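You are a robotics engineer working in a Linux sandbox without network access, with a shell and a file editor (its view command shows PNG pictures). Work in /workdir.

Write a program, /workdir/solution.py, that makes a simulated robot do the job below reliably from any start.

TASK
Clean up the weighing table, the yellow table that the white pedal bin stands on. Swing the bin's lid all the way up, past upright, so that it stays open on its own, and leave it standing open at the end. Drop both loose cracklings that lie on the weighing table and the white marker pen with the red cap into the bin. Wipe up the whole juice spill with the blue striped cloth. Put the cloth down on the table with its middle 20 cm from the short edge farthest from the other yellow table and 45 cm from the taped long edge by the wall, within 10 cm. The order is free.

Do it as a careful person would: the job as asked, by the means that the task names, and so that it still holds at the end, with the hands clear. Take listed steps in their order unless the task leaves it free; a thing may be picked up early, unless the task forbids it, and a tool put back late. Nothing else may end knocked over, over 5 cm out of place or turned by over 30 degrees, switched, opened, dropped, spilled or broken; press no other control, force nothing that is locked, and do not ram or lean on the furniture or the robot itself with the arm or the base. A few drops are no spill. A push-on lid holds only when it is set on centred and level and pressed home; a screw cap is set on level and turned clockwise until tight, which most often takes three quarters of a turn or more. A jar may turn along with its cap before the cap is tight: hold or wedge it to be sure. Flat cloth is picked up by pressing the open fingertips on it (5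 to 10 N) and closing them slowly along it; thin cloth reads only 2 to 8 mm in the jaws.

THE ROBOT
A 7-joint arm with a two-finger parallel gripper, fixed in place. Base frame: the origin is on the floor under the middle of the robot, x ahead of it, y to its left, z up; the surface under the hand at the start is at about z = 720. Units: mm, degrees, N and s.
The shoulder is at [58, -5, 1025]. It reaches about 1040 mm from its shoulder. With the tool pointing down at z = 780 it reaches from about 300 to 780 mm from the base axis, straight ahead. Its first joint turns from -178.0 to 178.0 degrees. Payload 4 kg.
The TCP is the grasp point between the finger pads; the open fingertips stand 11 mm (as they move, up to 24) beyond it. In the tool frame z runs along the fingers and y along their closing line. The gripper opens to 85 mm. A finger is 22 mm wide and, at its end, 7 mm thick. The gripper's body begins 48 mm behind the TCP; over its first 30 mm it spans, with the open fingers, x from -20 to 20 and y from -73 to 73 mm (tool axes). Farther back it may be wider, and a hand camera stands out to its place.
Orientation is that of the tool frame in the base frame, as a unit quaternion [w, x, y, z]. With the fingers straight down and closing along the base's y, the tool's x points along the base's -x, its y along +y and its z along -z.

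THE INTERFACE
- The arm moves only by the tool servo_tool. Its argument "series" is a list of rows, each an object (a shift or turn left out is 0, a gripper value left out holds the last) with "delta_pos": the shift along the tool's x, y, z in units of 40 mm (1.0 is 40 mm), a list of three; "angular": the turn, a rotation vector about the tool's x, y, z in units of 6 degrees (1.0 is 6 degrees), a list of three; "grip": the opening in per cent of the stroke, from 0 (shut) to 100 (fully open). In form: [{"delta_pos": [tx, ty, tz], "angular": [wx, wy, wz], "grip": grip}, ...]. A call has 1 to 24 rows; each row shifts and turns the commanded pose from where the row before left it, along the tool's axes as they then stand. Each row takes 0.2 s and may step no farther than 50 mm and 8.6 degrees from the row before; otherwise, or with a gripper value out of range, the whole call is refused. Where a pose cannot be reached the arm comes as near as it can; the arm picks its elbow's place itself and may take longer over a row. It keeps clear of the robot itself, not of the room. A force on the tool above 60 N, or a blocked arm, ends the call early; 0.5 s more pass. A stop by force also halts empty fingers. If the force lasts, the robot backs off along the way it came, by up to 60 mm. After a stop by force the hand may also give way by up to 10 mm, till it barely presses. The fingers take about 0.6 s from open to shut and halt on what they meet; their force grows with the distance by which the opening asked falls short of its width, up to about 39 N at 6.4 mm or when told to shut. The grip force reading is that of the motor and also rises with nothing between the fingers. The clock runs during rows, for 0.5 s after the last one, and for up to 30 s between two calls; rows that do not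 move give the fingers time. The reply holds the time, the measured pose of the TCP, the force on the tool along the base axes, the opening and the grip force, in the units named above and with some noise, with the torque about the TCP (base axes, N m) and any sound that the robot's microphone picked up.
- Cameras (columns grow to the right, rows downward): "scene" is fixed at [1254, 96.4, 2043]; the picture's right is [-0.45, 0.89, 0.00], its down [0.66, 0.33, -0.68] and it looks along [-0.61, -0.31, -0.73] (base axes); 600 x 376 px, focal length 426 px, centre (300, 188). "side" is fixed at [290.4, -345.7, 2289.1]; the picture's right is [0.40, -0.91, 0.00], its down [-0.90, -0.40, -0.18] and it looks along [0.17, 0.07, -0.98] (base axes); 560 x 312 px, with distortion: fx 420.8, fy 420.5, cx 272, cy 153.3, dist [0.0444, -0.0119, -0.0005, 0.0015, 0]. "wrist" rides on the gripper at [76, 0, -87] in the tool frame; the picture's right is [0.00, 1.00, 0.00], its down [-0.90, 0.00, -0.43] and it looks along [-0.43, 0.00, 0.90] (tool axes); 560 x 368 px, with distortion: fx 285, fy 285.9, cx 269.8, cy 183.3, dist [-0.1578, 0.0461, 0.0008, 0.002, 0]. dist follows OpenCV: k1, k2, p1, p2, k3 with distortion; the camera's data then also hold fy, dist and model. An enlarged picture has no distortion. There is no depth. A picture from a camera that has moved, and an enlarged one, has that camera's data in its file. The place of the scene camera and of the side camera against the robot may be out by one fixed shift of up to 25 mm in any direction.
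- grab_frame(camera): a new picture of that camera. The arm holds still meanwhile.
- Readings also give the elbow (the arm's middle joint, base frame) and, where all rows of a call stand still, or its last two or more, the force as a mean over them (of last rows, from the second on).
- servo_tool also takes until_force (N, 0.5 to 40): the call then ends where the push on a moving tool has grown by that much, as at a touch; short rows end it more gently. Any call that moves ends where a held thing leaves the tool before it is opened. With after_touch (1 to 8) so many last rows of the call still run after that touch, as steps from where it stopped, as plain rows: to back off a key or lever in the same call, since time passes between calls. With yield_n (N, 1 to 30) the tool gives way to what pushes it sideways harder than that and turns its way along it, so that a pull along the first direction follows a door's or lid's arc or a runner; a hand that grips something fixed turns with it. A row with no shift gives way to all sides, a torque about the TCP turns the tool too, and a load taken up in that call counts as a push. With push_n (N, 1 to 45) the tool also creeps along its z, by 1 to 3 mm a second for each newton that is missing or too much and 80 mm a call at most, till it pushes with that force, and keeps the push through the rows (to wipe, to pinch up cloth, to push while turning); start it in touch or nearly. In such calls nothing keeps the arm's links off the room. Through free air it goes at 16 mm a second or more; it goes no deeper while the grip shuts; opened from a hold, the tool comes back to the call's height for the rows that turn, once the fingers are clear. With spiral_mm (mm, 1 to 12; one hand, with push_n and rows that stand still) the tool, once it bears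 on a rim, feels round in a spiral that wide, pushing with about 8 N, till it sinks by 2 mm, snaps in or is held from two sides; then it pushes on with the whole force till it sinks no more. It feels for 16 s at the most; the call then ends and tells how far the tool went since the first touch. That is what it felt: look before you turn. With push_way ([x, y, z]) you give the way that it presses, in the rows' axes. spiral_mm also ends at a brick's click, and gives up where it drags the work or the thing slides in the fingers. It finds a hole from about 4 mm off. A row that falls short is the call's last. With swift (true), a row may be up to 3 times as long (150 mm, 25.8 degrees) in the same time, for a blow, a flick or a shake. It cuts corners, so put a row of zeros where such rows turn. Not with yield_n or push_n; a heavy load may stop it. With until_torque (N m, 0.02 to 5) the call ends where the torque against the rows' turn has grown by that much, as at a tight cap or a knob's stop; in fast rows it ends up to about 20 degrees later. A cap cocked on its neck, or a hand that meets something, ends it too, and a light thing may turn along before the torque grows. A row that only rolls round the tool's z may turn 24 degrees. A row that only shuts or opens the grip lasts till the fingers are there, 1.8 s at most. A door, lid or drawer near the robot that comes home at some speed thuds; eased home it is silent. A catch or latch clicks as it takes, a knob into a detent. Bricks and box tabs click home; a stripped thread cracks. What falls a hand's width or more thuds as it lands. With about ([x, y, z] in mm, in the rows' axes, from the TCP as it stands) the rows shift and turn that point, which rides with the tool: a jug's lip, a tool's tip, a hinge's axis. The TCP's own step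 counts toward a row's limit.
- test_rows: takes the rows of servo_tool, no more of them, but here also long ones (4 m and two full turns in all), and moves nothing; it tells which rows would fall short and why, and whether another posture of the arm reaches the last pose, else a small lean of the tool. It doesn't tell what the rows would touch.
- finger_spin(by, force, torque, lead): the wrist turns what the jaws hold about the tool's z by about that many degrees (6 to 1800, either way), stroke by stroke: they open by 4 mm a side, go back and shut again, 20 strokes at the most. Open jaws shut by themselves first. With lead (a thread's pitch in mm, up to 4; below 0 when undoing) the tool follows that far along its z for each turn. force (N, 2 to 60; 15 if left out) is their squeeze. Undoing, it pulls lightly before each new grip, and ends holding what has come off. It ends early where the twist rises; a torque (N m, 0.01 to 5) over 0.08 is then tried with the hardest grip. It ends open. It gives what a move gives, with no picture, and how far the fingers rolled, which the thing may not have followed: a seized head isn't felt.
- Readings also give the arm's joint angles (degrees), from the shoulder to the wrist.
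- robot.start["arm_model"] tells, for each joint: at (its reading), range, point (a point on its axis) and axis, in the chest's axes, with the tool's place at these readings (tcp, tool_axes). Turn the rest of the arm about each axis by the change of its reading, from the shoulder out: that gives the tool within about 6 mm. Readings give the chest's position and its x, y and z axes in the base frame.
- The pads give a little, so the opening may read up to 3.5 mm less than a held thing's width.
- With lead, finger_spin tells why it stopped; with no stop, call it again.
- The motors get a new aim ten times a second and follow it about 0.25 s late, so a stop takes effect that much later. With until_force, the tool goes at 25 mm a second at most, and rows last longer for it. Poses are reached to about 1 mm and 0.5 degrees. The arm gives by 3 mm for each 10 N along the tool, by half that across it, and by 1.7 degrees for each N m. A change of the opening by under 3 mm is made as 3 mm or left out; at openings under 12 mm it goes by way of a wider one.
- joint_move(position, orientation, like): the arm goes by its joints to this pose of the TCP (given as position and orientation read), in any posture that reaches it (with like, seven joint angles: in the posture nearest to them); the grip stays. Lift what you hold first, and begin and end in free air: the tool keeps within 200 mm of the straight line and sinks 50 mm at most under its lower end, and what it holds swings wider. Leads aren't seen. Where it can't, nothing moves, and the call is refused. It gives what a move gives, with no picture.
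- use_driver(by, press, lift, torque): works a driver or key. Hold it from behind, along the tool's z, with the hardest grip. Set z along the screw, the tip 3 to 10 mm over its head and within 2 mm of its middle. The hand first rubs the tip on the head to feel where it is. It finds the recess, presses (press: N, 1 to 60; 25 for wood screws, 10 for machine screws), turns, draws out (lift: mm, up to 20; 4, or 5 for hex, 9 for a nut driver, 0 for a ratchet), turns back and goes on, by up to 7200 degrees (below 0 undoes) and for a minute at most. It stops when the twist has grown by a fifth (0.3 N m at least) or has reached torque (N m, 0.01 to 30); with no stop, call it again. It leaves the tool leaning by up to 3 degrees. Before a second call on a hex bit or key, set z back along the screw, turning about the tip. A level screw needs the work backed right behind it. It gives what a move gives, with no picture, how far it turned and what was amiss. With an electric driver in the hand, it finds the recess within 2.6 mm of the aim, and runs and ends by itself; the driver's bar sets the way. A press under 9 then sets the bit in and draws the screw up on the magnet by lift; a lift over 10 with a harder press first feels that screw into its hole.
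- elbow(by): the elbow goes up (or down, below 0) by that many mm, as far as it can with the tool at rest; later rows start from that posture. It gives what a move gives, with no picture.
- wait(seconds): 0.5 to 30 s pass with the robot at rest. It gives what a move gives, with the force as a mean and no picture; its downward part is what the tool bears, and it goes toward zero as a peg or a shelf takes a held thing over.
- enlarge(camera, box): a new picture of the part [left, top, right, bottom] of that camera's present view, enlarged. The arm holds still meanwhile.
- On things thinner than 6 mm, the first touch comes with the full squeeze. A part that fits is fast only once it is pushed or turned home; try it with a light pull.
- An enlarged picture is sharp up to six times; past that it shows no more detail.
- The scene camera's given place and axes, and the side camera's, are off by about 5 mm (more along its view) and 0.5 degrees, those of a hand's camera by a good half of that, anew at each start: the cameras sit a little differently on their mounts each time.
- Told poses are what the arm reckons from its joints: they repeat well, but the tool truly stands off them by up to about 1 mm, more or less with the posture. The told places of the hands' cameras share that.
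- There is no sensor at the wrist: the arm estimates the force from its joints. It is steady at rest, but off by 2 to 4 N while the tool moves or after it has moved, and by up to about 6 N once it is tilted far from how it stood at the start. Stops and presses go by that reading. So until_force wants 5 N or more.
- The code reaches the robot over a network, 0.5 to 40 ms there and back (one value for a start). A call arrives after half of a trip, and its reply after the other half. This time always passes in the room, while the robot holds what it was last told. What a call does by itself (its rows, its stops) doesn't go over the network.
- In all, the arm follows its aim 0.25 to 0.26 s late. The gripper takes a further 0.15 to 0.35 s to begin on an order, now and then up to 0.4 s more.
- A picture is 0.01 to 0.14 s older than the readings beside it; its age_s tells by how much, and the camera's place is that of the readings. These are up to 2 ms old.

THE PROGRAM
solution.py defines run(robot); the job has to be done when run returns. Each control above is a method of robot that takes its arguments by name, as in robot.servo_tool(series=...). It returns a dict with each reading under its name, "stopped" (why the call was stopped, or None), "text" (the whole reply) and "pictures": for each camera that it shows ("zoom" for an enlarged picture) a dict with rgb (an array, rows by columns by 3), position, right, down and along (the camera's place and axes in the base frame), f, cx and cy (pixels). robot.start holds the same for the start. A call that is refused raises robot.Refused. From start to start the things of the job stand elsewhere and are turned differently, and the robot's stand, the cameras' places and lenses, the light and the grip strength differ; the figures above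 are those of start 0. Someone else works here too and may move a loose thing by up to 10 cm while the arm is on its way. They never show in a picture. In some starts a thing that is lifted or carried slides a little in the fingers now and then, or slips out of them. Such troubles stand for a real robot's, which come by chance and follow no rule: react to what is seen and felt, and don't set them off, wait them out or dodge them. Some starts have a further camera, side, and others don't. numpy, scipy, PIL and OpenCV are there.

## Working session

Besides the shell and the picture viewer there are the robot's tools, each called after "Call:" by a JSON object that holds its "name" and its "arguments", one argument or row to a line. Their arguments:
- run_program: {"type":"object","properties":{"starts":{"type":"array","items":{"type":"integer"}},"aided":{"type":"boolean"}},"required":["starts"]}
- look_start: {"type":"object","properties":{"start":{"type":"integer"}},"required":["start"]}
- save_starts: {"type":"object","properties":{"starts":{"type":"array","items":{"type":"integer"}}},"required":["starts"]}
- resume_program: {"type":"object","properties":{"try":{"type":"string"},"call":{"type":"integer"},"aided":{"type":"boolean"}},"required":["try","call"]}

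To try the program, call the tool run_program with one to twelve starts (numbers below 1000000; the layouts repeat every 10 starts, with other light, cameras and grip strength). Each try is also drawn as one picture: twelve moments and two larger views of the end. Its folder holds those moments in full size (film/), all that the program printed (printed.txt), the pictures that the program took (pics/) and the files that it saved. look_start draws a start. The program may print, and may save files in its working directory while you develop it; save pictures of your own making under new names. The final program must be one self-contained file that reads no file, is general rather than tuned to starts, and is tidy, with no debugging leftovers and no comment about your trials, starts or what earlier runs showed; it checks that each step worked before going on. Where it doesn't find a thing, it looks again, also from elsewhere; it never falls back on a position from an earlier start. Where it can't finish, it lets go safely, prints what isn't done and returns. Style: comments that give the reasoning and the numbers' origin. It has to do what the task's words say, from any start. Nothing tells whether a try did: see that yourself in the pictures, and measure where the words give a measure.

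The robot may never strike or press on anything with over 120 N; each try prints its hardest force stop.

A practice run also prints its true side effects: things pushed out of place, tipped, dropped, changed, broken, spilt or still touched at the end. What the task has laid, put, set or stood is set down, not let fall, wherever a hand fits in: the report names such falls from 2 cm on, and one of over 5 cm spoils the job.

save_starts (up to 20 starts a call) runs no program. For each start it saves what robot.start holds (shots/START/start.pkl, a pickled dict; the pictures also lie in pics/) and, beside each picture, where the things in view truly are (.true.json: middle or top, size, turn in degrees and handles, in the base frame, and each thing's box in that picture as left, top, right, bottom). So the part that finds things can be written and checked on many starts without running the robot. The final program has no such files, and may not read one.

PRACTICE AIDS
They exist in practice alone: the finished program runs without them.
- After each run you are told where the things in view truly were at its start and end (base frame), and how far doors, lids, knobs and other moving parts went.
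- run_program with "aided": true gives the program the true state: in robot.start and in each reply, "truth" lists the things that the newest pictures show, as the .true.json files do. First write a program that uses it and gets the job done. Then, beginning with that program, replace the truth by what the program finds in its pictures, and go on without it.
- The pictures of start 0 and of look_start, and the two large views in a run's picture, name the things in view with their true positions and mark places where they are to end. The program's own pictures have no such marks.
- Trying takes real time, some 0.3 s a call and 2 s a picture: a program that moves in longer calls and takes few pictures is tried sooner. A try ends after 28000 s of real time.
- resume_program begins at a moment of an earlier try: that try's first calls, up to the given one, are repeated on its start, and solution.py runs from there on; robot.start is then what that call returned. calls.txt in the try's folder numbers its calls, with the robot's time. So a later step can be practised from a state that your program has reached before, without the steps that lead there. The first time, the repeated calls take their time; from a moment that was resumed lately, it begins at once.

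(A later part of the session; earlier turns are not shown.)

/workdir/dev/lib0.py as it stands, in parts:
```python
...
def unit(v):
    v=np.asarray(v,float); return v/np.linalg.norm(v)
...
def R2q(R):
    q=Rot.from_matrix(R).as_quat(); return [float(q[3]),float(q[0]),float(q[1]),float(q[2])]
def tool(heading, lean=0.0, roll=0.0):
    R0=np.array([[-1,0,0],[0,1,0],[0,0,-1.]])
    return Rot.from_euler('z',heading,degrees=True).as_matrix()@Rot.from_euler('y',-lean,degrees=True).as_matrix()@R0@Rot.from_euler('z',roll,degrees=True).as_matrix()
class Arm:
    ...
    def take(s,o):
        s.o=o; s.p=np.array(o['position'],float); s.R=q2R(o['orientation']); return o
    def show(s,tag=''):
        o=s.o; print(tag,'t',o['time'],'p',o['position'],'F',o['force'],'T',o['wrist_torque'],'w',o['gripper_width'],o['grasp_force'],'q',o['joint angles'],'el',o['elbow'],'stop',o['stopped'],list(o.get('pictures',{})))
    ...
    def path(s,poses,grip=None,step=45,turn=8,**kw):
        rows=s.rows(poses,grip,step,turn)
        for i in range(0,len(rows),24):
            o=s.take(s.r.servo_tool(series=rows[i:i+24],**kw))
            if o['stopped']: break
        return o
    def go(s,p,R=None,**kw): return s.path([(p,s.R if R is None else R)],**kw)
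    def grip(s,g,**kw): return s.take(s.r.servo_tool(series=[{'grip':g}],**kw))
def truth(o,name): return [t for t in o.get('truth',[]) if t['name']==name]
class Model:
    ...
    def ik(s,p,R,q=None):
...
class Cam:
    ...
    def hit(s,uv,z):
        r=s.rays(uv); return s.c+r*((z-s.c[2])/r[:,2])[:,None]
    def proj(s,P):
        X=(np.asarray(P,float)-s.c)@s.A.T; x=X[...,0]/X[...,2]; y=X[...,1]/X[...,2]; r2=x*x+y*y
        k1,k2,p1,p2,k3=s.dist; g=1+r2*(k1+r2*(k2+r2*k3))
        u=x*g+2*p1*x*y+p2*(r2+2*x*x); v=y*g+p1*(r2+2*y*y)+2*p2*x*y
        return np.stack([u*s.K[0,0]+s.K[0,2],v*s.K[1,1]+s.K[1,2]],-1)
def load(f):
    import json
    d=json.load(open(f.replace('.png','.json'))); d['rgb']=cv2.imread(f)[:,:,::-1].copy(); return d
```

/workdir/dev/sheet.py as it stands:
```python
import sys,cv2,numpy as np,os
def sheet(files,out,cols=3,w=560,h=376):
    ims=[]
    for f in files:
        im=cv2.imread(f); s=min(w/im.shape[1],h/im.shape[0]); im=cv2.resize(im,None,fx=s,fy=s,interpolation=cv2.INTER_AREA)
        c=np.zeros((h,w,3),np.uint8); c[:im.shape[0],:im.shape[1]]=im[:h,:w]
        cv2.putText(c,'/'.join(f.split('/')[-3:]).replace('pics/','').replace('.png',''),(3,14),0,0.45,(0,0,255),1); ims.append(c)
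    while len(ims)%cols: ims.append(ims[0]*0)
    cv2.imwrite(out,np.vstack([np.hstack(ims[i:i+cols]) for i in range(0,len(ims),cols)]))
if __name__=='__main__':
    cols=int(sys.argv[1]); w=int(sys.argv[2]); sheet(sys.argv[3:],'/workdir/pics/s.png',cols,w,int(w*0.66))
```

```bash
cd /workdir; cat > dev/e2.py <<'E'
SH=np.array([60.,0,0])
def polar(az,r,z): return SH+[r*np.cos(np.radians(az)),r*np.sin(np.radians(az)),z]
def azim(p): return np.degrees(np.arctan2(p[1]-SH[1],p[0]-SH[0]))
def run(robot):
    a=Arm(robot); m=Model(robot.start); a.show()
    lid=truth(robot.start,'pedal bin lid')[0]
    h=np.array(lid['handles'][0]); pv=np.array(lid['pivot'])
    f=unit((pv-h)*[1,1,0]); hd=np.degrees(np.arctan2(f[1],f[0]))
    p=polar(0,400,1300); R=tool(0,20,180); q,e=m.ik(p,R); print(q,e)
    o=a.take(robot.joint_move(position=p.tolist(),orientation=R2q(R),like=q.tolist())); a.show(); print(o['text'])
    for az in [0,-40,-80]:
        a.go(polar(az,400,1300),tool(az,20,180)); a.show()
        robot.grab_frame(camera='wrist')
    a.go(h+[0,0,200]+f*20,tool(hd,35,180)); a.show(); robot.grab_frame(camera='wrist')
    up=np.array([0,0,1.])
    def pose(ang,r,below,lean):
        t=np.radians(ang); u=-f*np.cos(t)+up*np.sin(t); n=f*np.sin(t)+up*np.cos(t)
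        c=pv+u*r-n*below   # upper corner of the fingertips
        R=tool(hd,lean,180)
        return c-R@[11,0,24],R
    a.go(h+[0,0,200]-f*60,tool(hd,35,180),grip=0); a.show()
    a.go(*pose(0,320,25,42)); a.show(); robot.grab_frame(camera='wrist')
    a.go(*pose(0,260,25,42),step=10); a.show(); robot.grab_frame(camera='wrist')
    last=0
    for ang in [8,20,40,60,75,85,92,97]:
        a.path([pose(t,260-min(t,15)/3,20,42+t*0.3) for t in np.linspace(last,ang,6)[1:]],step=12); last=ang
        a.show(ang); o=robot.grab_frame(camera='wrist'); print(truth(o,'pedal bin lid')[0]['now'],truth(o,'pedal bin')[:1], a.o.get('sound'))
    a.go(a.p-f*200,tool(hd,50,180)); a.show(); robot.grab_frame(camera='wrist'); robot.grab_frame(camera='scene')
E
cat dev/lib0.py dev/e2.py > solution.py
```

```text
(no output)
```

Call:
{"name": "run_program", "arguments": {
  "starts": [9],
  "aided": true
}}

```text
start 9: the program ran to its end; ended at 38 s after 33 calls; force stops 0; side effects: none; picture: runs/003_start9/film.png
truly, at the start (base frame, mm): pedal bin lid middle [499.0, -469.0, 1083.0], turned to -0.0 degrees (shut 0.0, open 94.0); pork crackling middle [285.0, -117.0, 727.0], turned 162.0 degrees; pedal bin middle [500.0, -470.0, 892.0], turned -135.0 degrees; pork crackling middle [275.0, -186.0, 726.0], turned 142.0 degrees; marker pen middle [340.0, 170.0, 729.0], turned -180.0 degrees; dish cloth middle [599.0, -49.0, 721.0], its own corners [[775.0, -185.0, 721.0], [735.0, 116.0, 721.0], [433.0, 81.0, 721.0], [473.0, -219.0, 721.0]], 100% lying open; weighing table top [630.0, -300.0, 720.0], turned 90.0 degrees
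truly, at the end (base frame, mm): pedal bin lid middle [605.0, -575.0, 1194.0], turned to 94.0 degrees (shut 0.0, open 94.0); pork crackling middle [285.0, -117.0, 727.0], turned 162.0 degrees; pedal bin middle [500.0, -470.0, 892.0], turned -135.0 degrees; pork crackling middle [275.0, -186.0, 726.0], turned 142.0 degrees; marker pen middle [340.0, 170.0, 729.0], turned -180.0 degrees; dish cloth middle [599.0, -49.0, 721.0], its own corners [[775.0, -185.0, 721.0], [735.0, 116.0, 721.0], [433.0, 81.0, 721.0], [473.0, -219.0, 721.0]], 100% lying open; weighing table top [630.0, -300.0, 720.0], turned 90.0 degrees
truly, parts that move: pedal bin lid turns from 0 (shut) to 94 (open) degrees: -0 at the start, -0 to 94 on the way, 94 at the end; pedal turns from 0 (shut) to 6 (open) degrees: -0 at the start, -0 to -0 on the way, -0 at the end
0.0, 1065.0]}] None
20 t 24.0 p [395.7, -365.8, 1146.2] F [0.8, -0.2, -2.7] T [-0.14, -0.15, 0.0] w 0.0 14.0 q [-17.9, -6.2, 29.1, 112.2, 0.8, 25.3, 2.7] el [18.1, 6.9, 1443.0] stop None []
16.7 [{'name': 'pedal bin', 'centre': [500.0, -470.0, 892.0], 'size': [250.0, 250.0, 345.0], 'yaw': -135.0, 'tilt': 0, 'foot_top_z': [720.0, 1065.0]}] None
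40 t 26.7 p [423.0, -392.7, 1222.5] F [0.3, -1.7, -2.2] T [-0.1, -0.13, 0.22] w 0.0 13.5 q [-17.9, -5.1, 28.5, 101.9, 1.1, 28.6, 1.7] el [25.2, 5.0, 1444.0] stop None []
35.1 [{'name': 'pedal bin', 'centre': [500.0, -470.0, 892.0], 'size': [250.0, 250.0, 345.0], 'yaw': -135.0, 'tilt': 0, 'foot_top_z': [720.0, 1065.0]}] None
60 t 29.2 p [467.3, -437.1, 1281.9] F [0.2, -2.2, -2.8] T [-0.08, -0.27, 0.14] w 0.0 18.6 q [-18.1, 1.6, 32.3, 90.0, -10.4, 29.4, 11.4] el [72.0, -11.0, 1445.1] stop None []
54.9 [{'name': 'pedal bin', 'centre': [500.0, -470.0, 892.0], 'size': [250.0, 250.0, 345.0], 'yaw': -135.0, 'tilt': 0, 'foot_top_z': [720.0, 1065.0]}] None
75 t 31.7 p [509.2, -479.4, 1310.5] F [-0.5, -1.3, -2.4] T [-0.45, -0.23, 0.22] w 0.0 18.4 q [-23.0, 8.8, 31.1, 82.0, -22.2, 27.0, 19.2] el [120.1, -31.9, 1439.9] stop None []
70.0 [{'name': 'pedal bin', 'centre': [500.0, -470.0, 892.0], 'size': [250.0, 250.0, 345.0], 'yaw': -135.0, 'tilt': 0, 'foot_top_z': [720.0, 1065.0]}] None
85 t 33.2 p [539.3, -509.8, 1320.3] F [-0.2, -1.2, -2.8] T [-0.41, -0.18, 0.24] w 0.0 18.8 q [-27.0, 14.2, 28.9, 75.9, -27.7, 26.2, 22.7] el [152.2, -54.0, 1432.0] stop None []
80.0 [{'name': 'pedal bin', 'centre': [500.0, -470.0, 892.0], 'size': [250.0, 250.0, 345.0], 'yaw': -135.0, 'tilt': 0, 'foot_top_z': [720.0, 1065.0]}] None
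92 t 34.8 p [561.4, -531.0, 1322.5] F [0.8, -3.1, -2.2] T [-0.2, -0.15, 0.14] w 0.0 18.6 q [-30.8, 17.8, 25.5, 72.7, -32.5, 23.6, 26.7] el [170.0, -72.9, 1424.1] stop None []
86.9 [{'name': 'pedal bin', 'centre': [500.0, -470.0, 892.0], 'size': [250.0, 250.0, 345.0], 'yaw': -135.0, 'tilt': 0, 'foot_top_z': [720.0, 1065.0]}] None
97 t 36.3 p [577.5, -547.1, 1322.3] F [0.2, -2.5, -2.1] T [-0.06, -0.07, 0.38] w 0.0 18.8 q [-32.7, 20.8, 23.9, 69.8, -34.5, 22.4, 27.8] el [184.1, -87.0, 1417.0] stop None []
92.4 [{'name': 'pedal bin', 'centre': [500.0, -470.0, 892.0], 'size': [250.0, 250.0, 345.0], 'yaw': -135.0, 'tilt': 0, 'foot_top_z': [720.0, 1065.0]}] None
 t 37.9 p [436.4, -405.3, 1323.4] F [-0.8, -1.7, -2.9] T [-0.28, -0.33, 0.19] w 0.0 19.5 q [-16.1, 0.4, 33.4, 75.9, -4.2, 53.4, 5.3] el [65.2, -7.9, 1446.0] stop None []
```

```bash
cd /workdir; head -24 runs/003_start9/printed.txt | cut -c1-250; python3 dev/sheet.py 4 460 $(ls runs/003_start9/pics/*.png | tail -n +4)
```

```text
 t 0.0 p [373.2, 15.3, 1128.8] F [0.0, 0.0, 0.0] T [0.0, 0.0, 0.0] w 85.1 0.1 q [-117.8, -39.6, -61.0, 90.2, -36.0, 107.8, -128.9] el [178.9, 245.0, 1345.1] stop None ['scene', 'wrist', 'side']
[-0.3  2.1  0.  60.4 -0.1 97.5  0.2] 0.005044171235491333
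 t 7.2 p [460.2, 0.3, 1300.3] F [-0.2, -1.8, 0.1] T [0.23, -0.09, 0.15] w 85.1 0.1 q [0.4, 2.0, 0.8, 60.4, -0.3, 97.4, 0.1] el [75.2, -5.0, 1445.0] stop None []
time: 7.2
position: [460.2, 0.3, 1300.3]
orientation: [-0.001, 0.984, -0.002, 0.175]
force: [-0.2, -1.8, 0.1]
wrist_torque: [0.23, -0.09, 0.15]
gripper_width: 85.1
grasp_force: 0.1
joint angles: [0.4, 2.0, 0.8, 60.4, -0.3, 97.4, 0.1]
elbow: [75.2, -5.0, 1445.0]
chest position: [-0.2, 0.0, 1025.1]
chest axes: [[1.0, 0.0, 0.0], [0.0, 1.0, 0.0], [0.0, 0.0, 1.0]]
 t 7.9 p [459.1, -0.2, 1299.4] F [-0.4, -1.4, -0.1] T [0.19, -0.07, 0.08] w 85.1 0.0 q [0.3, 2.2, 0.7, 60.2, -0.3, 97.8, 0.7] el [76.0, -5.1, 1445.0] stop None []
 t 10.6 p [367.0, -256.7, 1300.6] F [1.3, -0.9, -1.7] T [-0.01, 0.07, 0.03] w 85.1 0.0 q [-20.0, 1.5, 21.3, 60.9, -0.9, 97.4, 0.7] el [71.2, -10.1, 1445.0] stop None []
 t 12.5 p [128.9, -394.6, 1299.4] F [1.3, -0.9, -1.6] T [0.27, 0.29, -0.12] w 85.1 0.1 q [-40.5, 1.7, 43.0, 61.2, -2.6, 97.9, 2.6] el [68.0, -15.9, 1445.0] stop None []
 t 15.2 p [416.4, -388.1, 1271.1] F [1.0, -1.3, -1.7] T [0.15, -0.18, 0.02] w 85.1 0.0 q [-25.8, 6.1, 27.2, 69.4, -6.9, 70.4, 7.3] el [100.0, -26.1, 1442.9] stop None []
 t 17.3 p [361.7, -330.0, 1270.7] F [-0.3, -0.1, -1.6] T [0.0, 0.0, 0.06] w 0.0 18.1 q [-21.9, -5.8, 23.4, 80.6, 2.3, 69.8, 0.8] el [20.1, 10.0, 1444.0] stop None []
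 t 18.8 p [344.7, -313.9, 1054.7] F [0.1, -2.4, -1.5] T [0.29, -0.07, 0.36] w 0.0 18.9 q [-22.7, -9.1, 24.5, 128.2, 4.1, 18.2, -0.1] el [-1.0, 19.0, 1441.0] stop None []
 t 20.8 p [387.2, -357.1, 1053.7] F [0.5, -2.1, -1.6] T [-0.08, -0.03, 0.08] w 0.0 19.5 q [-17.5, 0.3, 32.8, 120.6, -12.8, 17.8, 16.0] el [64.0, -8.1, 1445.8] stop None []
8 t 22.5 p [387.8, -357.9, 1094.5] F [-0.9, 0.5, -3.8] T [-0.17, -0.09, 0.12] w 0.0 13.6 q [-17.6, -3.7, 30.2, 117.6, -0.5, 21.2, 3.7] el [36.0, 1.1, 1445.1] stop None []
5.2 [{'name': 'pedal bin', 'centre': [500.0, -470.0, 892.0], 'size': [250.0, 250.0, 345.0], 'yaw': -135.0, 'tilt': 0, 'foot_top_z': [720.0, 1065.0]}] None
20 t 24.0 p [395.7, -365.8, 1146.2] F [0.8, -0.2, -2.7] T [-0.14, -0.15, 0.0] w 0.0 14.0 q [-17.9, -6.2, 29.1, 112.2, 0.8, 25.3, 2.7] el [18.1, 6.9, 1443.0] stop None []
```

View /workdir/pics/s.png

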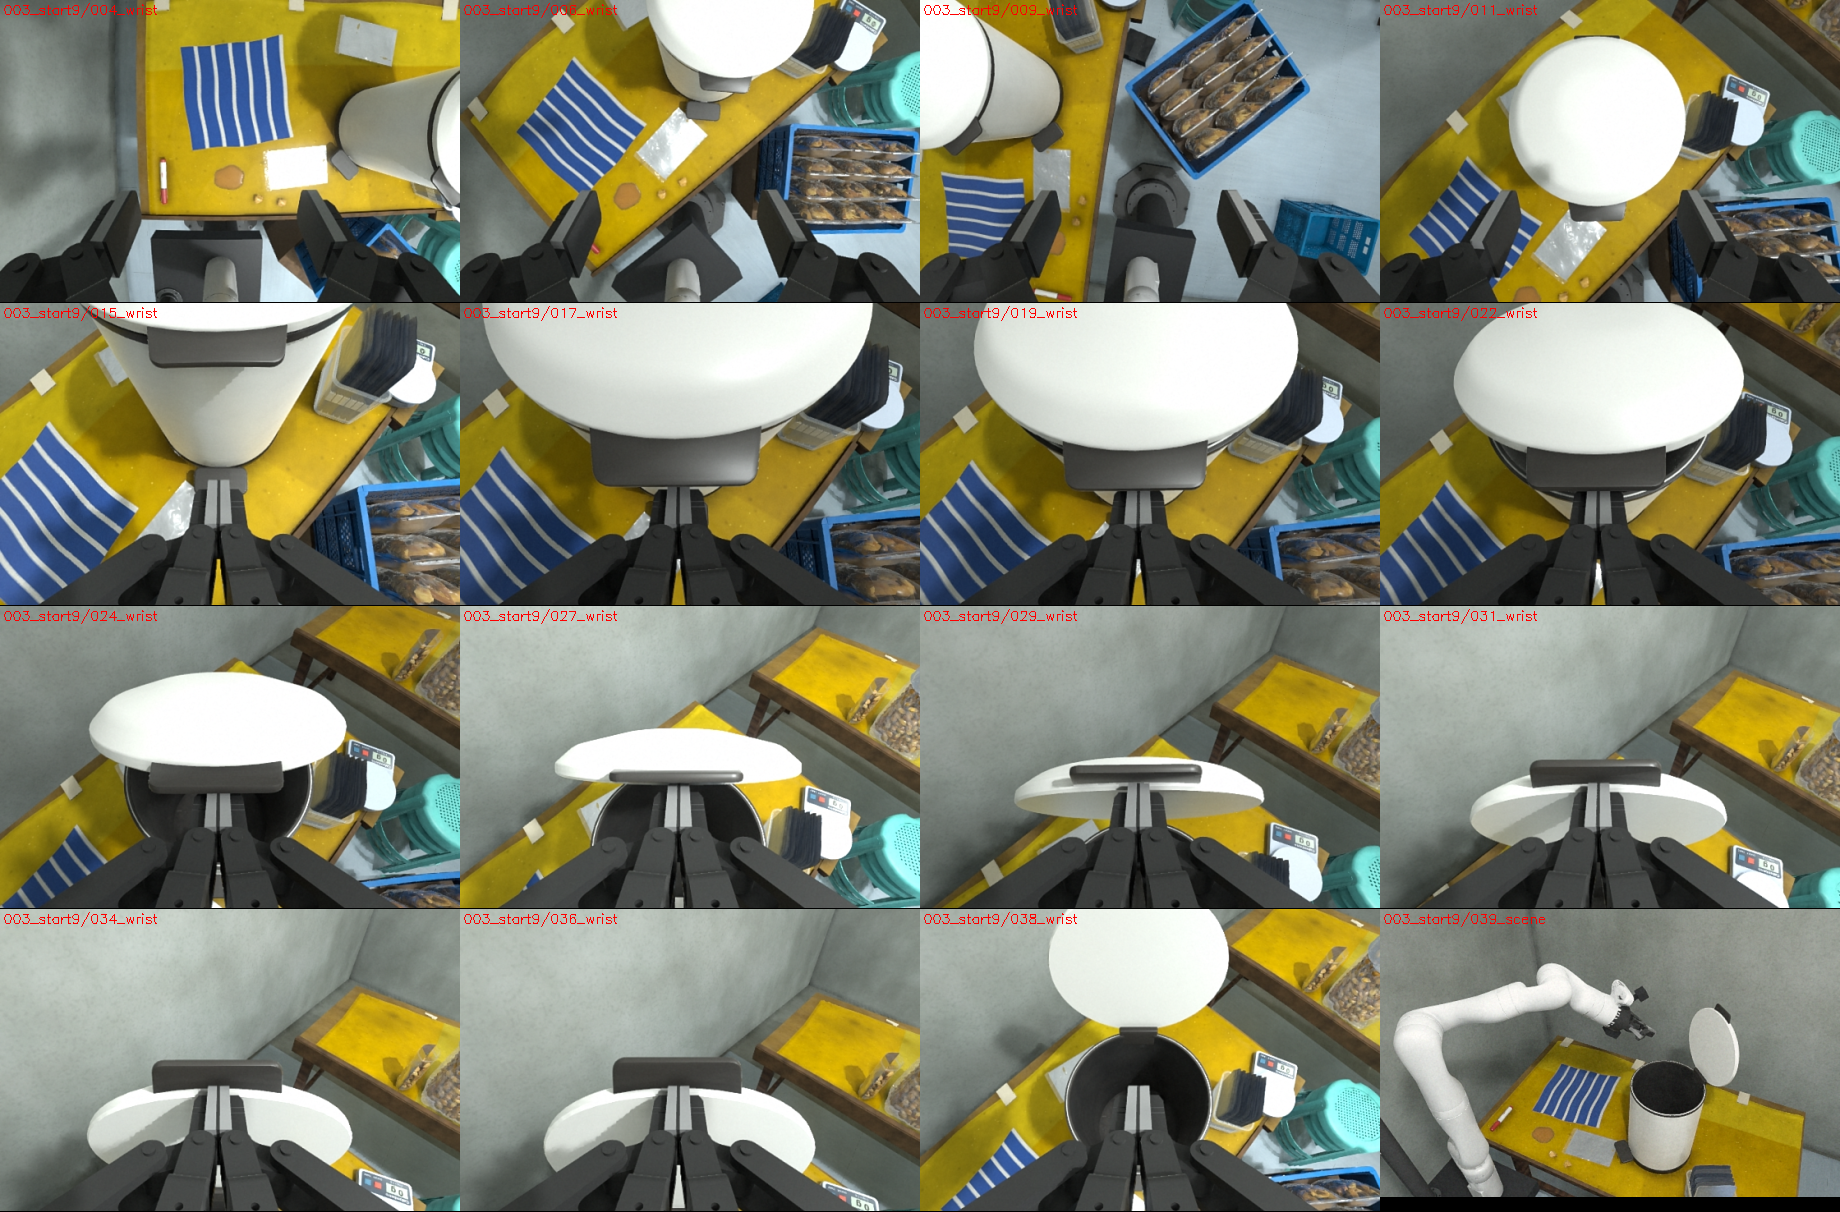

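```bash
cd /workdir; cat >> dev/lib0.py <<'E'
SH=np.array([60.,0,0]); up=np.array([0,0,1.])
def polar(az,r,z): return SH+[r*np.cos(np.radians(az)),r*np.sin(np.radians(az)),z]
def azim(p): return np.degrees(np.arctan2(p[1]-SH[1],p[0]-SH[0]))
def tip(w): return 24.2-57.15*(1-np.sqrt(1-((w/2-5)/57.15)**2))
def jm(a,m,p,R):
    p=np.array(p,float); q,e=m.ik(p,R); print('ik',q,e)
    a.take(a.r.joint_move(position=p.tolist(),orientation=R2q(R),like=q.tolist())); a.show('jm')
E
cat > dev/e3.py <<'E'
def run(robot):
    a=Arm(robot); m=Model(robot.start); a.show()
    o=robot.grab_frame(camera='scene')
    b=np.array(truth(o,'pedal bin')[0]['centre'])
    for t in truth(o,'pork crackling')+truth(o,'marker pen'):
        c=np.array(t['centre']); c[2]=720; r=np.linalg.norm((c-SH)[:2])
        lean=-np.degrees(np.arcsin(max(0,325-r)/330))
        R=tool(azim(c),lean,180) if 'pork' in t['name'] else tool(0,0,180)
        z=R[:,2]
        a.grip(60)
        jm(a,m,c-z*24+up*400,R)
        a.go(c-z*24+up*110,R); a.show(); robot.grab_frame(camera='wrist')
        a.go(c-z*tip(51)+up*14,R); a.show()
        a.go(c-z*tip(51)-up*8,R,step=3,until_force=6); a.show('touch'); print(a.o['text'], a.p+z*tip(51))
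        a.go(c-z*tip(25)+up*(1.5+11*abs(R[2,0])),R); a.show()
        a.take(robot.servo_tool(series=[{'grip':g} for g in (50,42,35,28,20,0)])); a.show('shut')
        a.go(a.p+up*60); a.show(); robot.grab_frame(camera='wrist')
        a.go(polar(-15,400,1150),tool(-15,10,180)); a.show()
        a.go([b[0],b[1],1140],tool(azim(b),25,180)); a.show()
        a.go([b[0],b[1],1080]); a.show()
        a.grip(60); print(a.o['text'])
        a.go([b[0]-30,b[1]+30,1140]); a.show(); print(a.o.get('sound')); o=robot.grab_frame(camera='wrist'); print(o['truth'])
        a.go(polar(-15,400,1150),tool(-15,10,180)); a.show()
E
cat dev/lib0.py dev/e3.py > solution.py
```

```text
(no output)
```

Call:
{"name": "resume_program", "arguments": {
  "try": "003_start9",
  "call": 33,
  "aided": true
}}

```text
start 9: the program ran to its end; ended at 109 s after 52 calls; force stops 0; side effects: none; picture: runs/004_start9/film.png
truly, at the start (base frame, mm): pedal bin lid middle [499.0, -469.0, 1083.0], turned to -0.0 degrees (shut 0.0, open 94.0); pork crackling middle [285.0, -117.0, 727.0], turned 162.0 degrees; pedal bin middle [500.0, -470.0, 892.0], turned -135.0 degrees; pork crackling middle [275.0, -186.0, 726.0], turned 142.0 degrees; marker pen middle [340.0, 170.0, 729.0], turned -180.0 degrees; dish cloth middle [599.0, -49.0, 721.0], its own corners [[775.0, -185.0, 721.0], [735.0, 116.0, 721.0], [433.0, 81.0, 721.0], [473.0, -219.0, 721.0]], 100% lying open; weighing table top [630.0, -300.0, 720.0], turned 90.0 degrees
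truly, at the end (base frame, mm): pedal bin lid middle [605.0, -575.0, 1194.0], turned to 94.0 degrees (shut 0.0, open 94.0); pork crackling middle [550.0, -413.0, 749.0], turned 140.0 degrees; pedal bin middle [500.0, -470.0, 892.0], turned -135.0 degrees; pork crackling middle [491.0, -421.0, 750.0], turned 56.0 degrees; marker pen middle [509.0, -477.0, 753.0], turned 133.0 degrees; dish cloth middle [599.0, -49.0, 721.0], its own corners [[775.0, -185.0, 721.0], [735.0, 116.0, 721.0], [433.0, 81.0, 721.0], [473.0, -219.0, 721.0]], 100% lying open; weighing table top [630.0, -300.0, 720.0], turned 90.0 degrees
truly, parts that move: pedal bin lid turns from 0 (shut) to 94 (open) degrees: -0 at the start, -0 to 94 on the way, 94 at the end; pedal turns from 0 (shut) to 6 (open) degrees: -0 at the start, -0 to -0 on the way, -0 at the end
1139.0] F [0.4, -1.8, -2.5] T [0.05, 0.08, 0.28] w 51.5 0.0 q [-27.2, 23.0, 32.9, 68.6, -17.3, 67.1, 11.8] el [206.1, -82.0, 1411.3] stop None []
None
[{'name': 'pedal bin lid', 'centre': [605.0, -575.0, 1194.0], 'handles': [[603.0, -573.0, 1330.0]], 'moves': 'turns', 'axis': [0.71, 0.71, 0.0], 'pivot': [588.0, -558.0, 1069.0], 'now': 94.0, 'shut_open': [0.0, 94.0]}, {'name': 'pork crackling', 'centre': [550.0, -413.0, 749.0], 'size': [27.0, 28.0, 13.0], 'yaw': 140.0, 'tilt': 170, 'foot_top_z': [740.0, 759.0]}, {'name': 'pedal bin', 'centre': [500.0, -470.0, 892.0], 'size': [250.0, 250.0, 345.0], 'yaw': -135.0, 'tilt': 0, 'foot_top_z': [720.0, 1065.0]}, {'name': 'pork crackling', 'centre': [491.0, -421.0, 750.0], 'size': [29.0, 28.0, 12.0], 'yaw': 56.0, 'tilt': 0, 'foot_top_z': [744.0, 756.0]}, {'name': 'marker pen', 'centre': [509.0, -477.0, 753.0], 'size': [135.0, 20.0, 18.0], 'yaw': 133.0, 'tilt': 0, 'foot_top_z': [744.0, 762.0]},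 {'name': 'dish cloth', 'centre': [599.0, -49.0, 721.0], 'corners': [[433.0, 81.0, 721.0], [473.0, -219.0, 721.0], [775.0, -185.0, 721.0], [735.0, 116.0, 721.0]], 'top_z': 722.0, 'own_corners': [[775.0, -185.0, 721.0], [735.0, 116.0, 721.0], [433.0, 81.0, 721.0], [473.0, -219.0, 721.0]], 'lies_open': 1.0}, {'name': 'pedal', 'centre': [394.0, -364.0, 759.0], 'handles': [[392.0, -362.0, 764.0]], 'moves': 'turns', 'axis': [-0.71, -0.71, 0.0], 'pivot': [567.0, -537.0, 756.0], 'now': -0.0, 'shut_open': [0.0, 6.0]}, {'name': 'pouch bundle', 'centre': [379.0, -675.0, 820.0], 'size': [118.0, 12.0, 193.0], 'yaw': 115.0, 'tilt': 0, 'foot_top_z': [724.0, 917.0]}, {'name': 'pouch bundle', 'centre': [367.0, -681.0, 820.0], 'size': [118.0, 12.0, 193.0], 'yaw': 115.0, 'tilt': 0, 'foot_top_z': [724.0, 917.0]}, {'name': 'pouch bundle', 'centre': [354.0, -687.0, 820.0], 'size': [118.0, 12.0, 193.0], 'yaw': 115.0, 'tilt': 0, 'foot_top_z': [724.0, 917.0]}, {'name': 'pouch bundle', 'centre': [342.0, -693.0, 820.0], 'size': [118.0, 12.0, 193.0], 'yaw': 115.0, 'tilt': 0, 'foot_top_z': [724.0, 917.0]}, {'name': 'pouch bundle', 'centre': [329.0, -699.0, 820.0], 'size': [118.0, 12.0, 193.0], 'yaw': 115.0, 'tilt': 0, 'foot_top_z': [724.0, 917.0]}, {'name': 'pouch bundle', 'centre': [317.0, -705.0, 820.0], 'size': [118.0, 12.0, 193.0], 'yaw': 115.0, 'tilt': 0, 'foot_top_z': [724.0, 917.0]}]
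 t 108.8 p [448.7, -105.1, 1151.6] F [1.3, -0.7, -0.7] T [0.28, 0.24, -0.16] w 51.5 0.2 q [0.3, 4.3, 17.5, 83.7, -1.9, 82.0, 2.1] el [93.1, -6.0, 1444.0] stop None []
```

```bash
cd /workdir; grep -E "^(touch|shut|chest axes.*\] \[|sound|heard)" runs/004_start9/printed.txt | cut -c1-260; grep -vE "^( t|jm|ik|time|pos|ori|force|wrist|grip|gras|joint|elbow|chest|\[|touch|shut)" runs/004_start9/printed.txt | cut -c1-200; python3 dev/sheet.py 3 460 $(ls runs/004_start9/pics/*wrist.png | tail -n 9)
```

```text
touch t 47.1 p [289.4, -119.3, 742.5] F [0.7, -0.7, 0.4] T [0.11, -0.08, 0.02] w 51.5 0.1 q [-18.7, 38.9, 12.2, 130.4, -17.6, 24.7, 18.4] el [310.2, -90.1, 1351.0] stop stopped in row 6: the force on the tool changed by as much as was asked; the commanded pose
shut t 50.1 p [289.8, -119.1, 747.8] F [0.2, -0.9, 2.1] T [0.21, -0.04, -0.14] w 25.3 23.3 q [-18.1, 38.1, 12.7, 130.4, -17.0, 25.6, 18.2] el [306.0, -86.0, 1354.8] stop None []
heard: thud
touch t 70.6 p [277.0, -187.4, 741.8] F [1.4, 0.7, -0.6] T [-0.04, 0.19, -0.06] w 51.5 0.1 q [-35.3, 37.9, 7.9, 130.4, -14.7, 19.4, 15.3] el [269.0, -154.0, 1356.1] stop stopped in row 7: the force on the tool changed by as much as was asked; the commanded pos
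shut t 73.7 p [277.5, -188.4, 746.8] F [0.9, 0.2, -0.5] T [0.12, 0.07, -0.16] w 26.5 22.1 q [-34.2, 37.2, 9.0, 129.9, -14.2, 20.8, 14.5] el [267.9, -148.0, 1359.0] stop None []
heard: thud
touch t 94.4 p [339.9, 169.1, 740.8] F [1.6, -1.9, 0.2] T [0.55, 0.3, 0.15] w 51.3 0.0 q [30.8, 37.9, 0.0, 129.3, -0.3, 13.0, -30.1] el [285.1, 128.0, 1357.1] stop stopped in row 7: the force on the tool changed by as much as was asked; the commanded pose now 
shut t 97.0 p [340.4, 170.1, 745.5] F [0.6, -0.6, -0.3] T [0.32, 0.13, 0.08] w 16.8 24.2 q [31.1, 37.0, 0.1, 129.6, -0.6, 13.0, -30.5] el [279.9, 126.0, 1361.0] stop None []
heard: thud, thud
stopped in row 6: the force on the tool changed by as much as was asked; the commanded pose now lies on the row's line, as far along as the tool got [ 285.5 -117.3  722.6]
mean force: [0.2, -0.8, -0.95]
heard: thud
None
stopped in row 7: the force on the tool changed by as much as was asked; the commanded pose now lies on the row's line, as far along as the tool got [ 275.1 -185.8  721.6]
mean force: [1.63, -2.64, -1.12]
heard: thud
None
stopped in row 7: the force on the tool changed by as much as was asked; the commanded pose now lies on the row's line, as far along as the tool got [339.9 169.1 720.4]
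mean force: [0.55, -1.42, -1.44]
heard: thud, thud
None
```

View /workdir/pics/s.png

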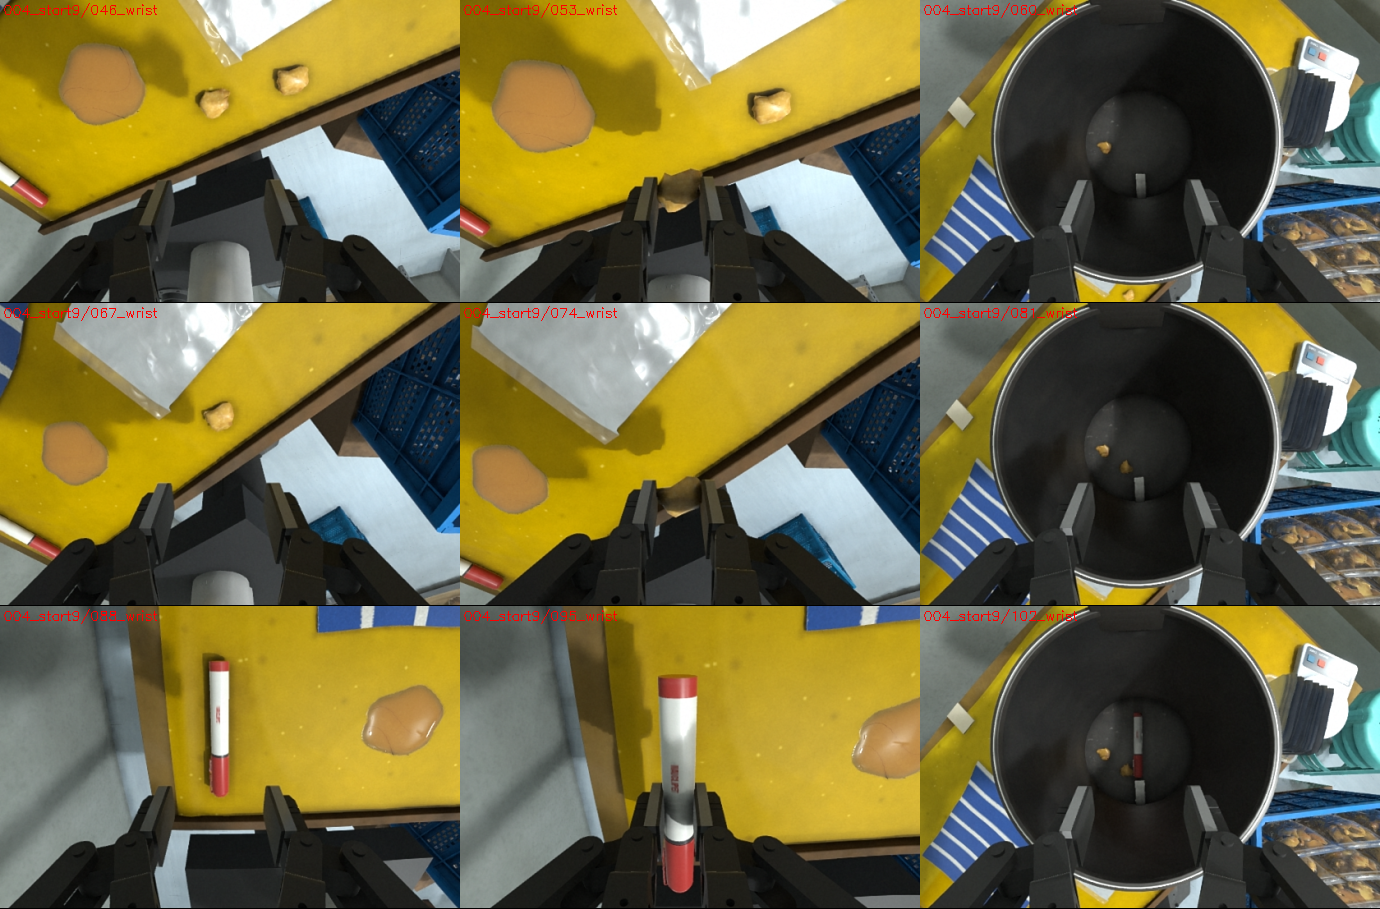

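```bash
cd /workdir; tail -2 runs/004_start9/calls.txt; cat > dev/t1.py <<'E'
from lib0 import *
c=Cam(load('runs/004_start9/pics/046_wrist.png'))
print(c.hit(np.array([[102,84],[60,84],[145,90],[102,44],[102,124]])*560/460,720))
E
python3 dev/t1.py
cat > dev/e4.py <<'E'
def run(robot):
    a=Arm(robot); m=Model(robot.start); a.show()
    def snap(tag):
        a.show(tag); robot.grab_frame(camera='wrist')
        u=sc.proj(np.array([450,-50,770.])); o=robot.enlarge(camera='scene',box=[int(u[0]-110),int(u[1]-75),int(u[0]+110),int(u[1]+75)])
        print('   ',[{k:v for k,v in t.items() if k in('name','centre','own_corners','yaw','top_z','lies_open')} for t in o['truth'] if t['name'] in('dish cloth','flat pouch')])
    o=robot.grab_frame(camera='scene'); sc=Cam(o['pictures']['scene'])
    c=np.array(truth(o,'dish cloth')[0]['centre']); c[2]=720
    R=tool(0,0,180)
    a.grip(100)
    jm(a,m,c+up*200,R)
    a.go(c+up*25,R); a.go(c+up*5,R,step=3,until_force=6); a.show('touch')
    a.take(robot.servo_tool(series=[{'grip':100}]*3+[{'grip':g} for g in np.linspace(94,0,16)]+[{}]*2,push_n=7)); snap('pinched'); print(a.o['text'])
    a.go(a.p+up*100,step=15); snap('up100')
    a.go(a.p+up*130,step=15); snap('up230')
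    s=np.array([355,-30,720.])
    a.go(s+up*250,step=20); 
    a.go(s+up*60,step=15); snap('down')
    a.go(s+up*20,step=4,until_force=6); snap('touch')
    a.path([(a.p+30*np.array([np.cos(t),np.sin(t),0]),R) for t in np.linspace(0,2*np.pi,13)],step=16,push_n=8); snap('wiped')
    a.go(a.p+up*230,step=15); snap('up')
    a.go([470,50,960],step=20); snap('over')
E
cat dev/lib0.py dev/e4.py > solution.py
```

```text
84 106.0 s grab_frame
85 108.8 s servo_tool
[[352.  -29.7 720. ]
 [374.2   7.7 720. ]
 [326.4 -62.1 720. ]
 [379.3 -55.3 720. ]
 [319.4   2.2 720. ]]
```

Call:
{"name": "resume_program", "arguments": {
  "try": "004_start9",
  "call": 85,
  "aided": true
}}

```text
start 9: the program ran to its end; ended at 144 s after 30 calls; force stops 0; side effects: dish cloth is still touched; picture: runs/005_start9/film.png
truly, at the start (base frame, mm): pedal bin lid middle [499.0, -469.0, 1083.0], turned to -0.0 degrees (shut 0.0, open 94.0); pork crackling middle [285.0, -117.0, 727.0], turned 162.0 degrees; pedal bin middle [500.0, -470.0, 892.0], turned -135.0 degrees; pork crackling middle [275.0, -186.0, 726.0], turned 142.0 degrees; marker pen middle [340.0, 170.0, 729.0], turned -180.0 degrees; dish cloth middle [599.0, -49.0, 721.0], its own corners [[775.0, -185.0, 721.0], [735.0, 116.0, 721.0], [433.0, 81.0, 721.0], [473.0, -219.0, 721.0]], 100% lying open; weighing table top [630.0, -300.0, 720.0], turned 90.0 degrees
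truly, at the end (base frame, mm): pedal bin lid middle [605.0, -575.0, 1194.0], turned to 94.0 degrees (shut 0.0, open 94.0); pork crackling middle [550.0, -413.0, 749.0], turned 140.0 degrees; pedal bin middle [500.0, -470.0, 892.0], turned -135.0 degrees; pork crackling middle [491.0, -421.0, 750.0], turned 56.0 degrees; dish cloth middle [470.0, 49.0, 867.0], its own corners [[496.0, 13.0, 778.0], [522.0, 95.0, 784.0], [426.0, 104.0, 780.0], [400.0, 14.0, 790.0]], 19% lying open; flat pouch middle [381.0, -235.0, 722.0]
truly, parts that move: pedal bin lid turns from 0 (shut) to 94 (open) degrees: -0 at the start, -0 to 94 on the way, 94 at the end; pedal turns from 0 (shut) to 6 (open) degrees: -0 at the start, -0 to -0 on the way, -0 at the end
30.0, -92.0, 792.0]], 'lies_open': 0.2}, {'name': 'flat pouch', 'centre': [381.0, -235.0, 722.0], 'top_z': 723.0}]
down t 132.4 p [354.1, -29.5, 779.6] F [0.2, -1.7, -1.9] T [0.4, 0.0, 0.06] w 8.7 23.9 q [-5.7, 29.5, 0.0, 134.2, 1.1, 16.3, 4.6] el [265.9, -26.2, 1391.0] stop None []
    [{'name': 'dish cloth', 'centre': [353.0, -25.0, 739.0], 'top_z': 773.0, 'own_corners': [[380.0, -102.0, 727.0], [411.0, 10.0, 721.0], [303.0, 48.0, 721.0], [293.0, -74.0, 722.0]], 'lies_open': 0.26}, {'name': 'flat pouch', 'centre': [381.0, -235.0, 722.0], 'top_z': 723.0}]
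touch t 134.8 p [355.3, -29.3, 749.8] F [1.0, -0.3, 1.8] T [0.2, 0.13, -0.06] w 8.7 23.2 q [-5.6, 35.1, 0.1, 134.9, 1.2, 10.0, 4.5] el [300.0, -29.1, 1368.9] stop stopped in row 10: the force on the tool changed by as much as was asked; the commanded pose now lies on the row's line, as far along as the tool got []
    [{'name': 'dish cloth', 'centre': [354.0, -25.0, 732.0], 'top_z': 766.0, 'own_corners': [[379.0, -104.0, 726.0], [411.0, 10.0, 721.0], [303.0, 48.0, 721.0], [293.0, -74.0, 722.0]], 'lies_open': 0.26}, {'name': 'flat pouch', 'centre': [381.0, -235.0, 722.0], 'top_z': 723.0}]
wiped t 138.2 p [385.7, -31.4, 746.6] F [0.7, -2.8, 8.5] T [0.21, 0.27, 0.1] w 8.5 22.4 q [-6.1, 36.9, -0.6, 129.3, 2.0, 13.8, 3.8] el [311.0, -32.2, 1361.0] stop None []
    [{'name': 'dish cloth', 'centre': [379.0, -30.0, 731.0], 'top_z': 763.0, 'own_corners': [[394.0, -115.0, 722.0], [437.0, 14.0, 721.0], [295.0, 57.0, 721.0], [325.0, -96.0, 721.0]], 'lies_open': 0.33}, {'name': 'flat pouch', 'centre': [381.0, -235.0, 722.0], 'top_z': 723.0}]
up t 141.9 p [385.6, -30.0, 974.1] F [0.6, -1.8, -2.0] T [0.43, 0.06, -0.01] w 8.5 22.9 q [-7.5, 7.6, -2.2, 112.5, 0.3, 59.9, 5.4] el [115.0, -13.0, 1442.0] stop None []
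    [{'name': 'dish cloth', 'centre': [384.0, -32.0, 882.0], 'top_z': 966.0, 'own_corners': [[410.0, -71.0, 793.0], [437.0, 13.0, 798.0], [337.0, 17.0, 794.0], [315.0, -72.0, 806.0]], 'lies_open': 0.19}, {'name': 'flat pouch', 'centre': [381.0, -235.0, 722.0], 'top_z': 723.0}]
over t 143.7 p [471.2, 49.8, 959.2] F [0.9, -1.2, -1.4] T [0.38, 0.07, 0.19] w 8.5 23.0 q [2.8, 19.7, -5.2, 99.4, 2.0, 61.2, -8.4] el [201.1, 0.9, 1421.1] stop None []
    [{'name': 'dish cloth', 'centre': [470.0, 49.0, 867.0], 'top_z': 951.0, 'own_corners': [[496.0, 13.0, 778.0], [522.0, 95.0, 784.0], [426.0, 104.0, 780.0], [400.0, 14.0, 790.0]], 'lies_open': 0.19}, {'name': 'flat pouch', 'centre': [381.0, -235.0, 722.0], 'top_z': 723.0}]
```

```bash
cd /workdir; head -24 runs/005_start9/printed.txt | grep -E "^(touch|pinch|up|    )"| cut -c1-260;  python3 dev/sheet.py 4 460 $(ls runs/005_start9/pics/*.png | tail -n 16)
```

```text
touch t 116.4 p [599.1, -48.9, 732.1] F [0.7, -0.2, -0.1] T [0.03, -0.07, -0.1] w 85.1 0.0 q [-5.3, 52.8, 0.0, 86.2, 0.0, 41.0, 5.2] el [393.1, -36.0, 1279.1] stop stopped in row 7: the force on the tool changed by as much as was asked; the commanded pose now 
pinched t 121.9 p [600.3, -48.4, 745.3] F [0.6, 0.6, 8.0] T [0.09, 0.0, -0.09] w 8.7 24.3 q [-4.8, 51.5, 0.3, 86.0, 0.3, 42.3, 4.7] el [387.9, -33.1, 1287.0] stop None []
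    [{'name': 'dish cloth', 'centre': [601.0, -49.0, 725.0], 'top_z': 753.0, 'own_corners': [[748.0, -183.0, 721.0], [708.0, 101.0, 721.0], [465.0, 80.0, 721.0], [518.0, -206.0, 721.0]], 'lies_open': 0.79}, {'name': 'flat pouch', 'centre': [381.0, -235.0, 722.
up100 t 123.8 p [599.1, -49.1, 840.1] F [3.0, -0.1, -0.8] T [0.12, 0.38, 0.0] w 8.7 24.2 q [-4.8, 43.0, 0.3, 82.7, 0.4, 54.6, 4.8] el [345.0, -30.0, 1333.1] stop None []
    [{'name': 'dish cloth', 'centre': [601.0, -49.0, 761.0], 'top_z': 831.0, 'own_corners': [[709.0, -161.0, 721.0], [683.0, 58.0, 721.0], [503.0, 60.0, 721.0], [549.0, -164.0, 721.0]], 'lies_open': 0.42}, {'name': 'flat pouch', 'centre': [381.0, -235.0, 722.0
up230 t 126.1 p [598.4, -49.8, 969.7] F [0.4, 0.1, -2.4] T [0.06, 0.22, 0.11] w 8.7 23.3 q [-4.9, 35.0, 0.4, 71.8, 0.3, 73.6, 5.1] el [300.0, -25.8, 1369.9] stop None []
    [{'name': 'dish cloth', 'centre': [598.0, -51.0, 877.0], 'top_z': 961.0, 'own_corners': [[619.0, -113.0, 780.0], [656.0, -9.0, 788.0], [546.0, 18.0, 794.0], [530.0, -92.0, 792.0]], 'lies_open': 0.2}, {'name': 'flat pouch', 'centre': [381.0, -235.0, 722.0],
```

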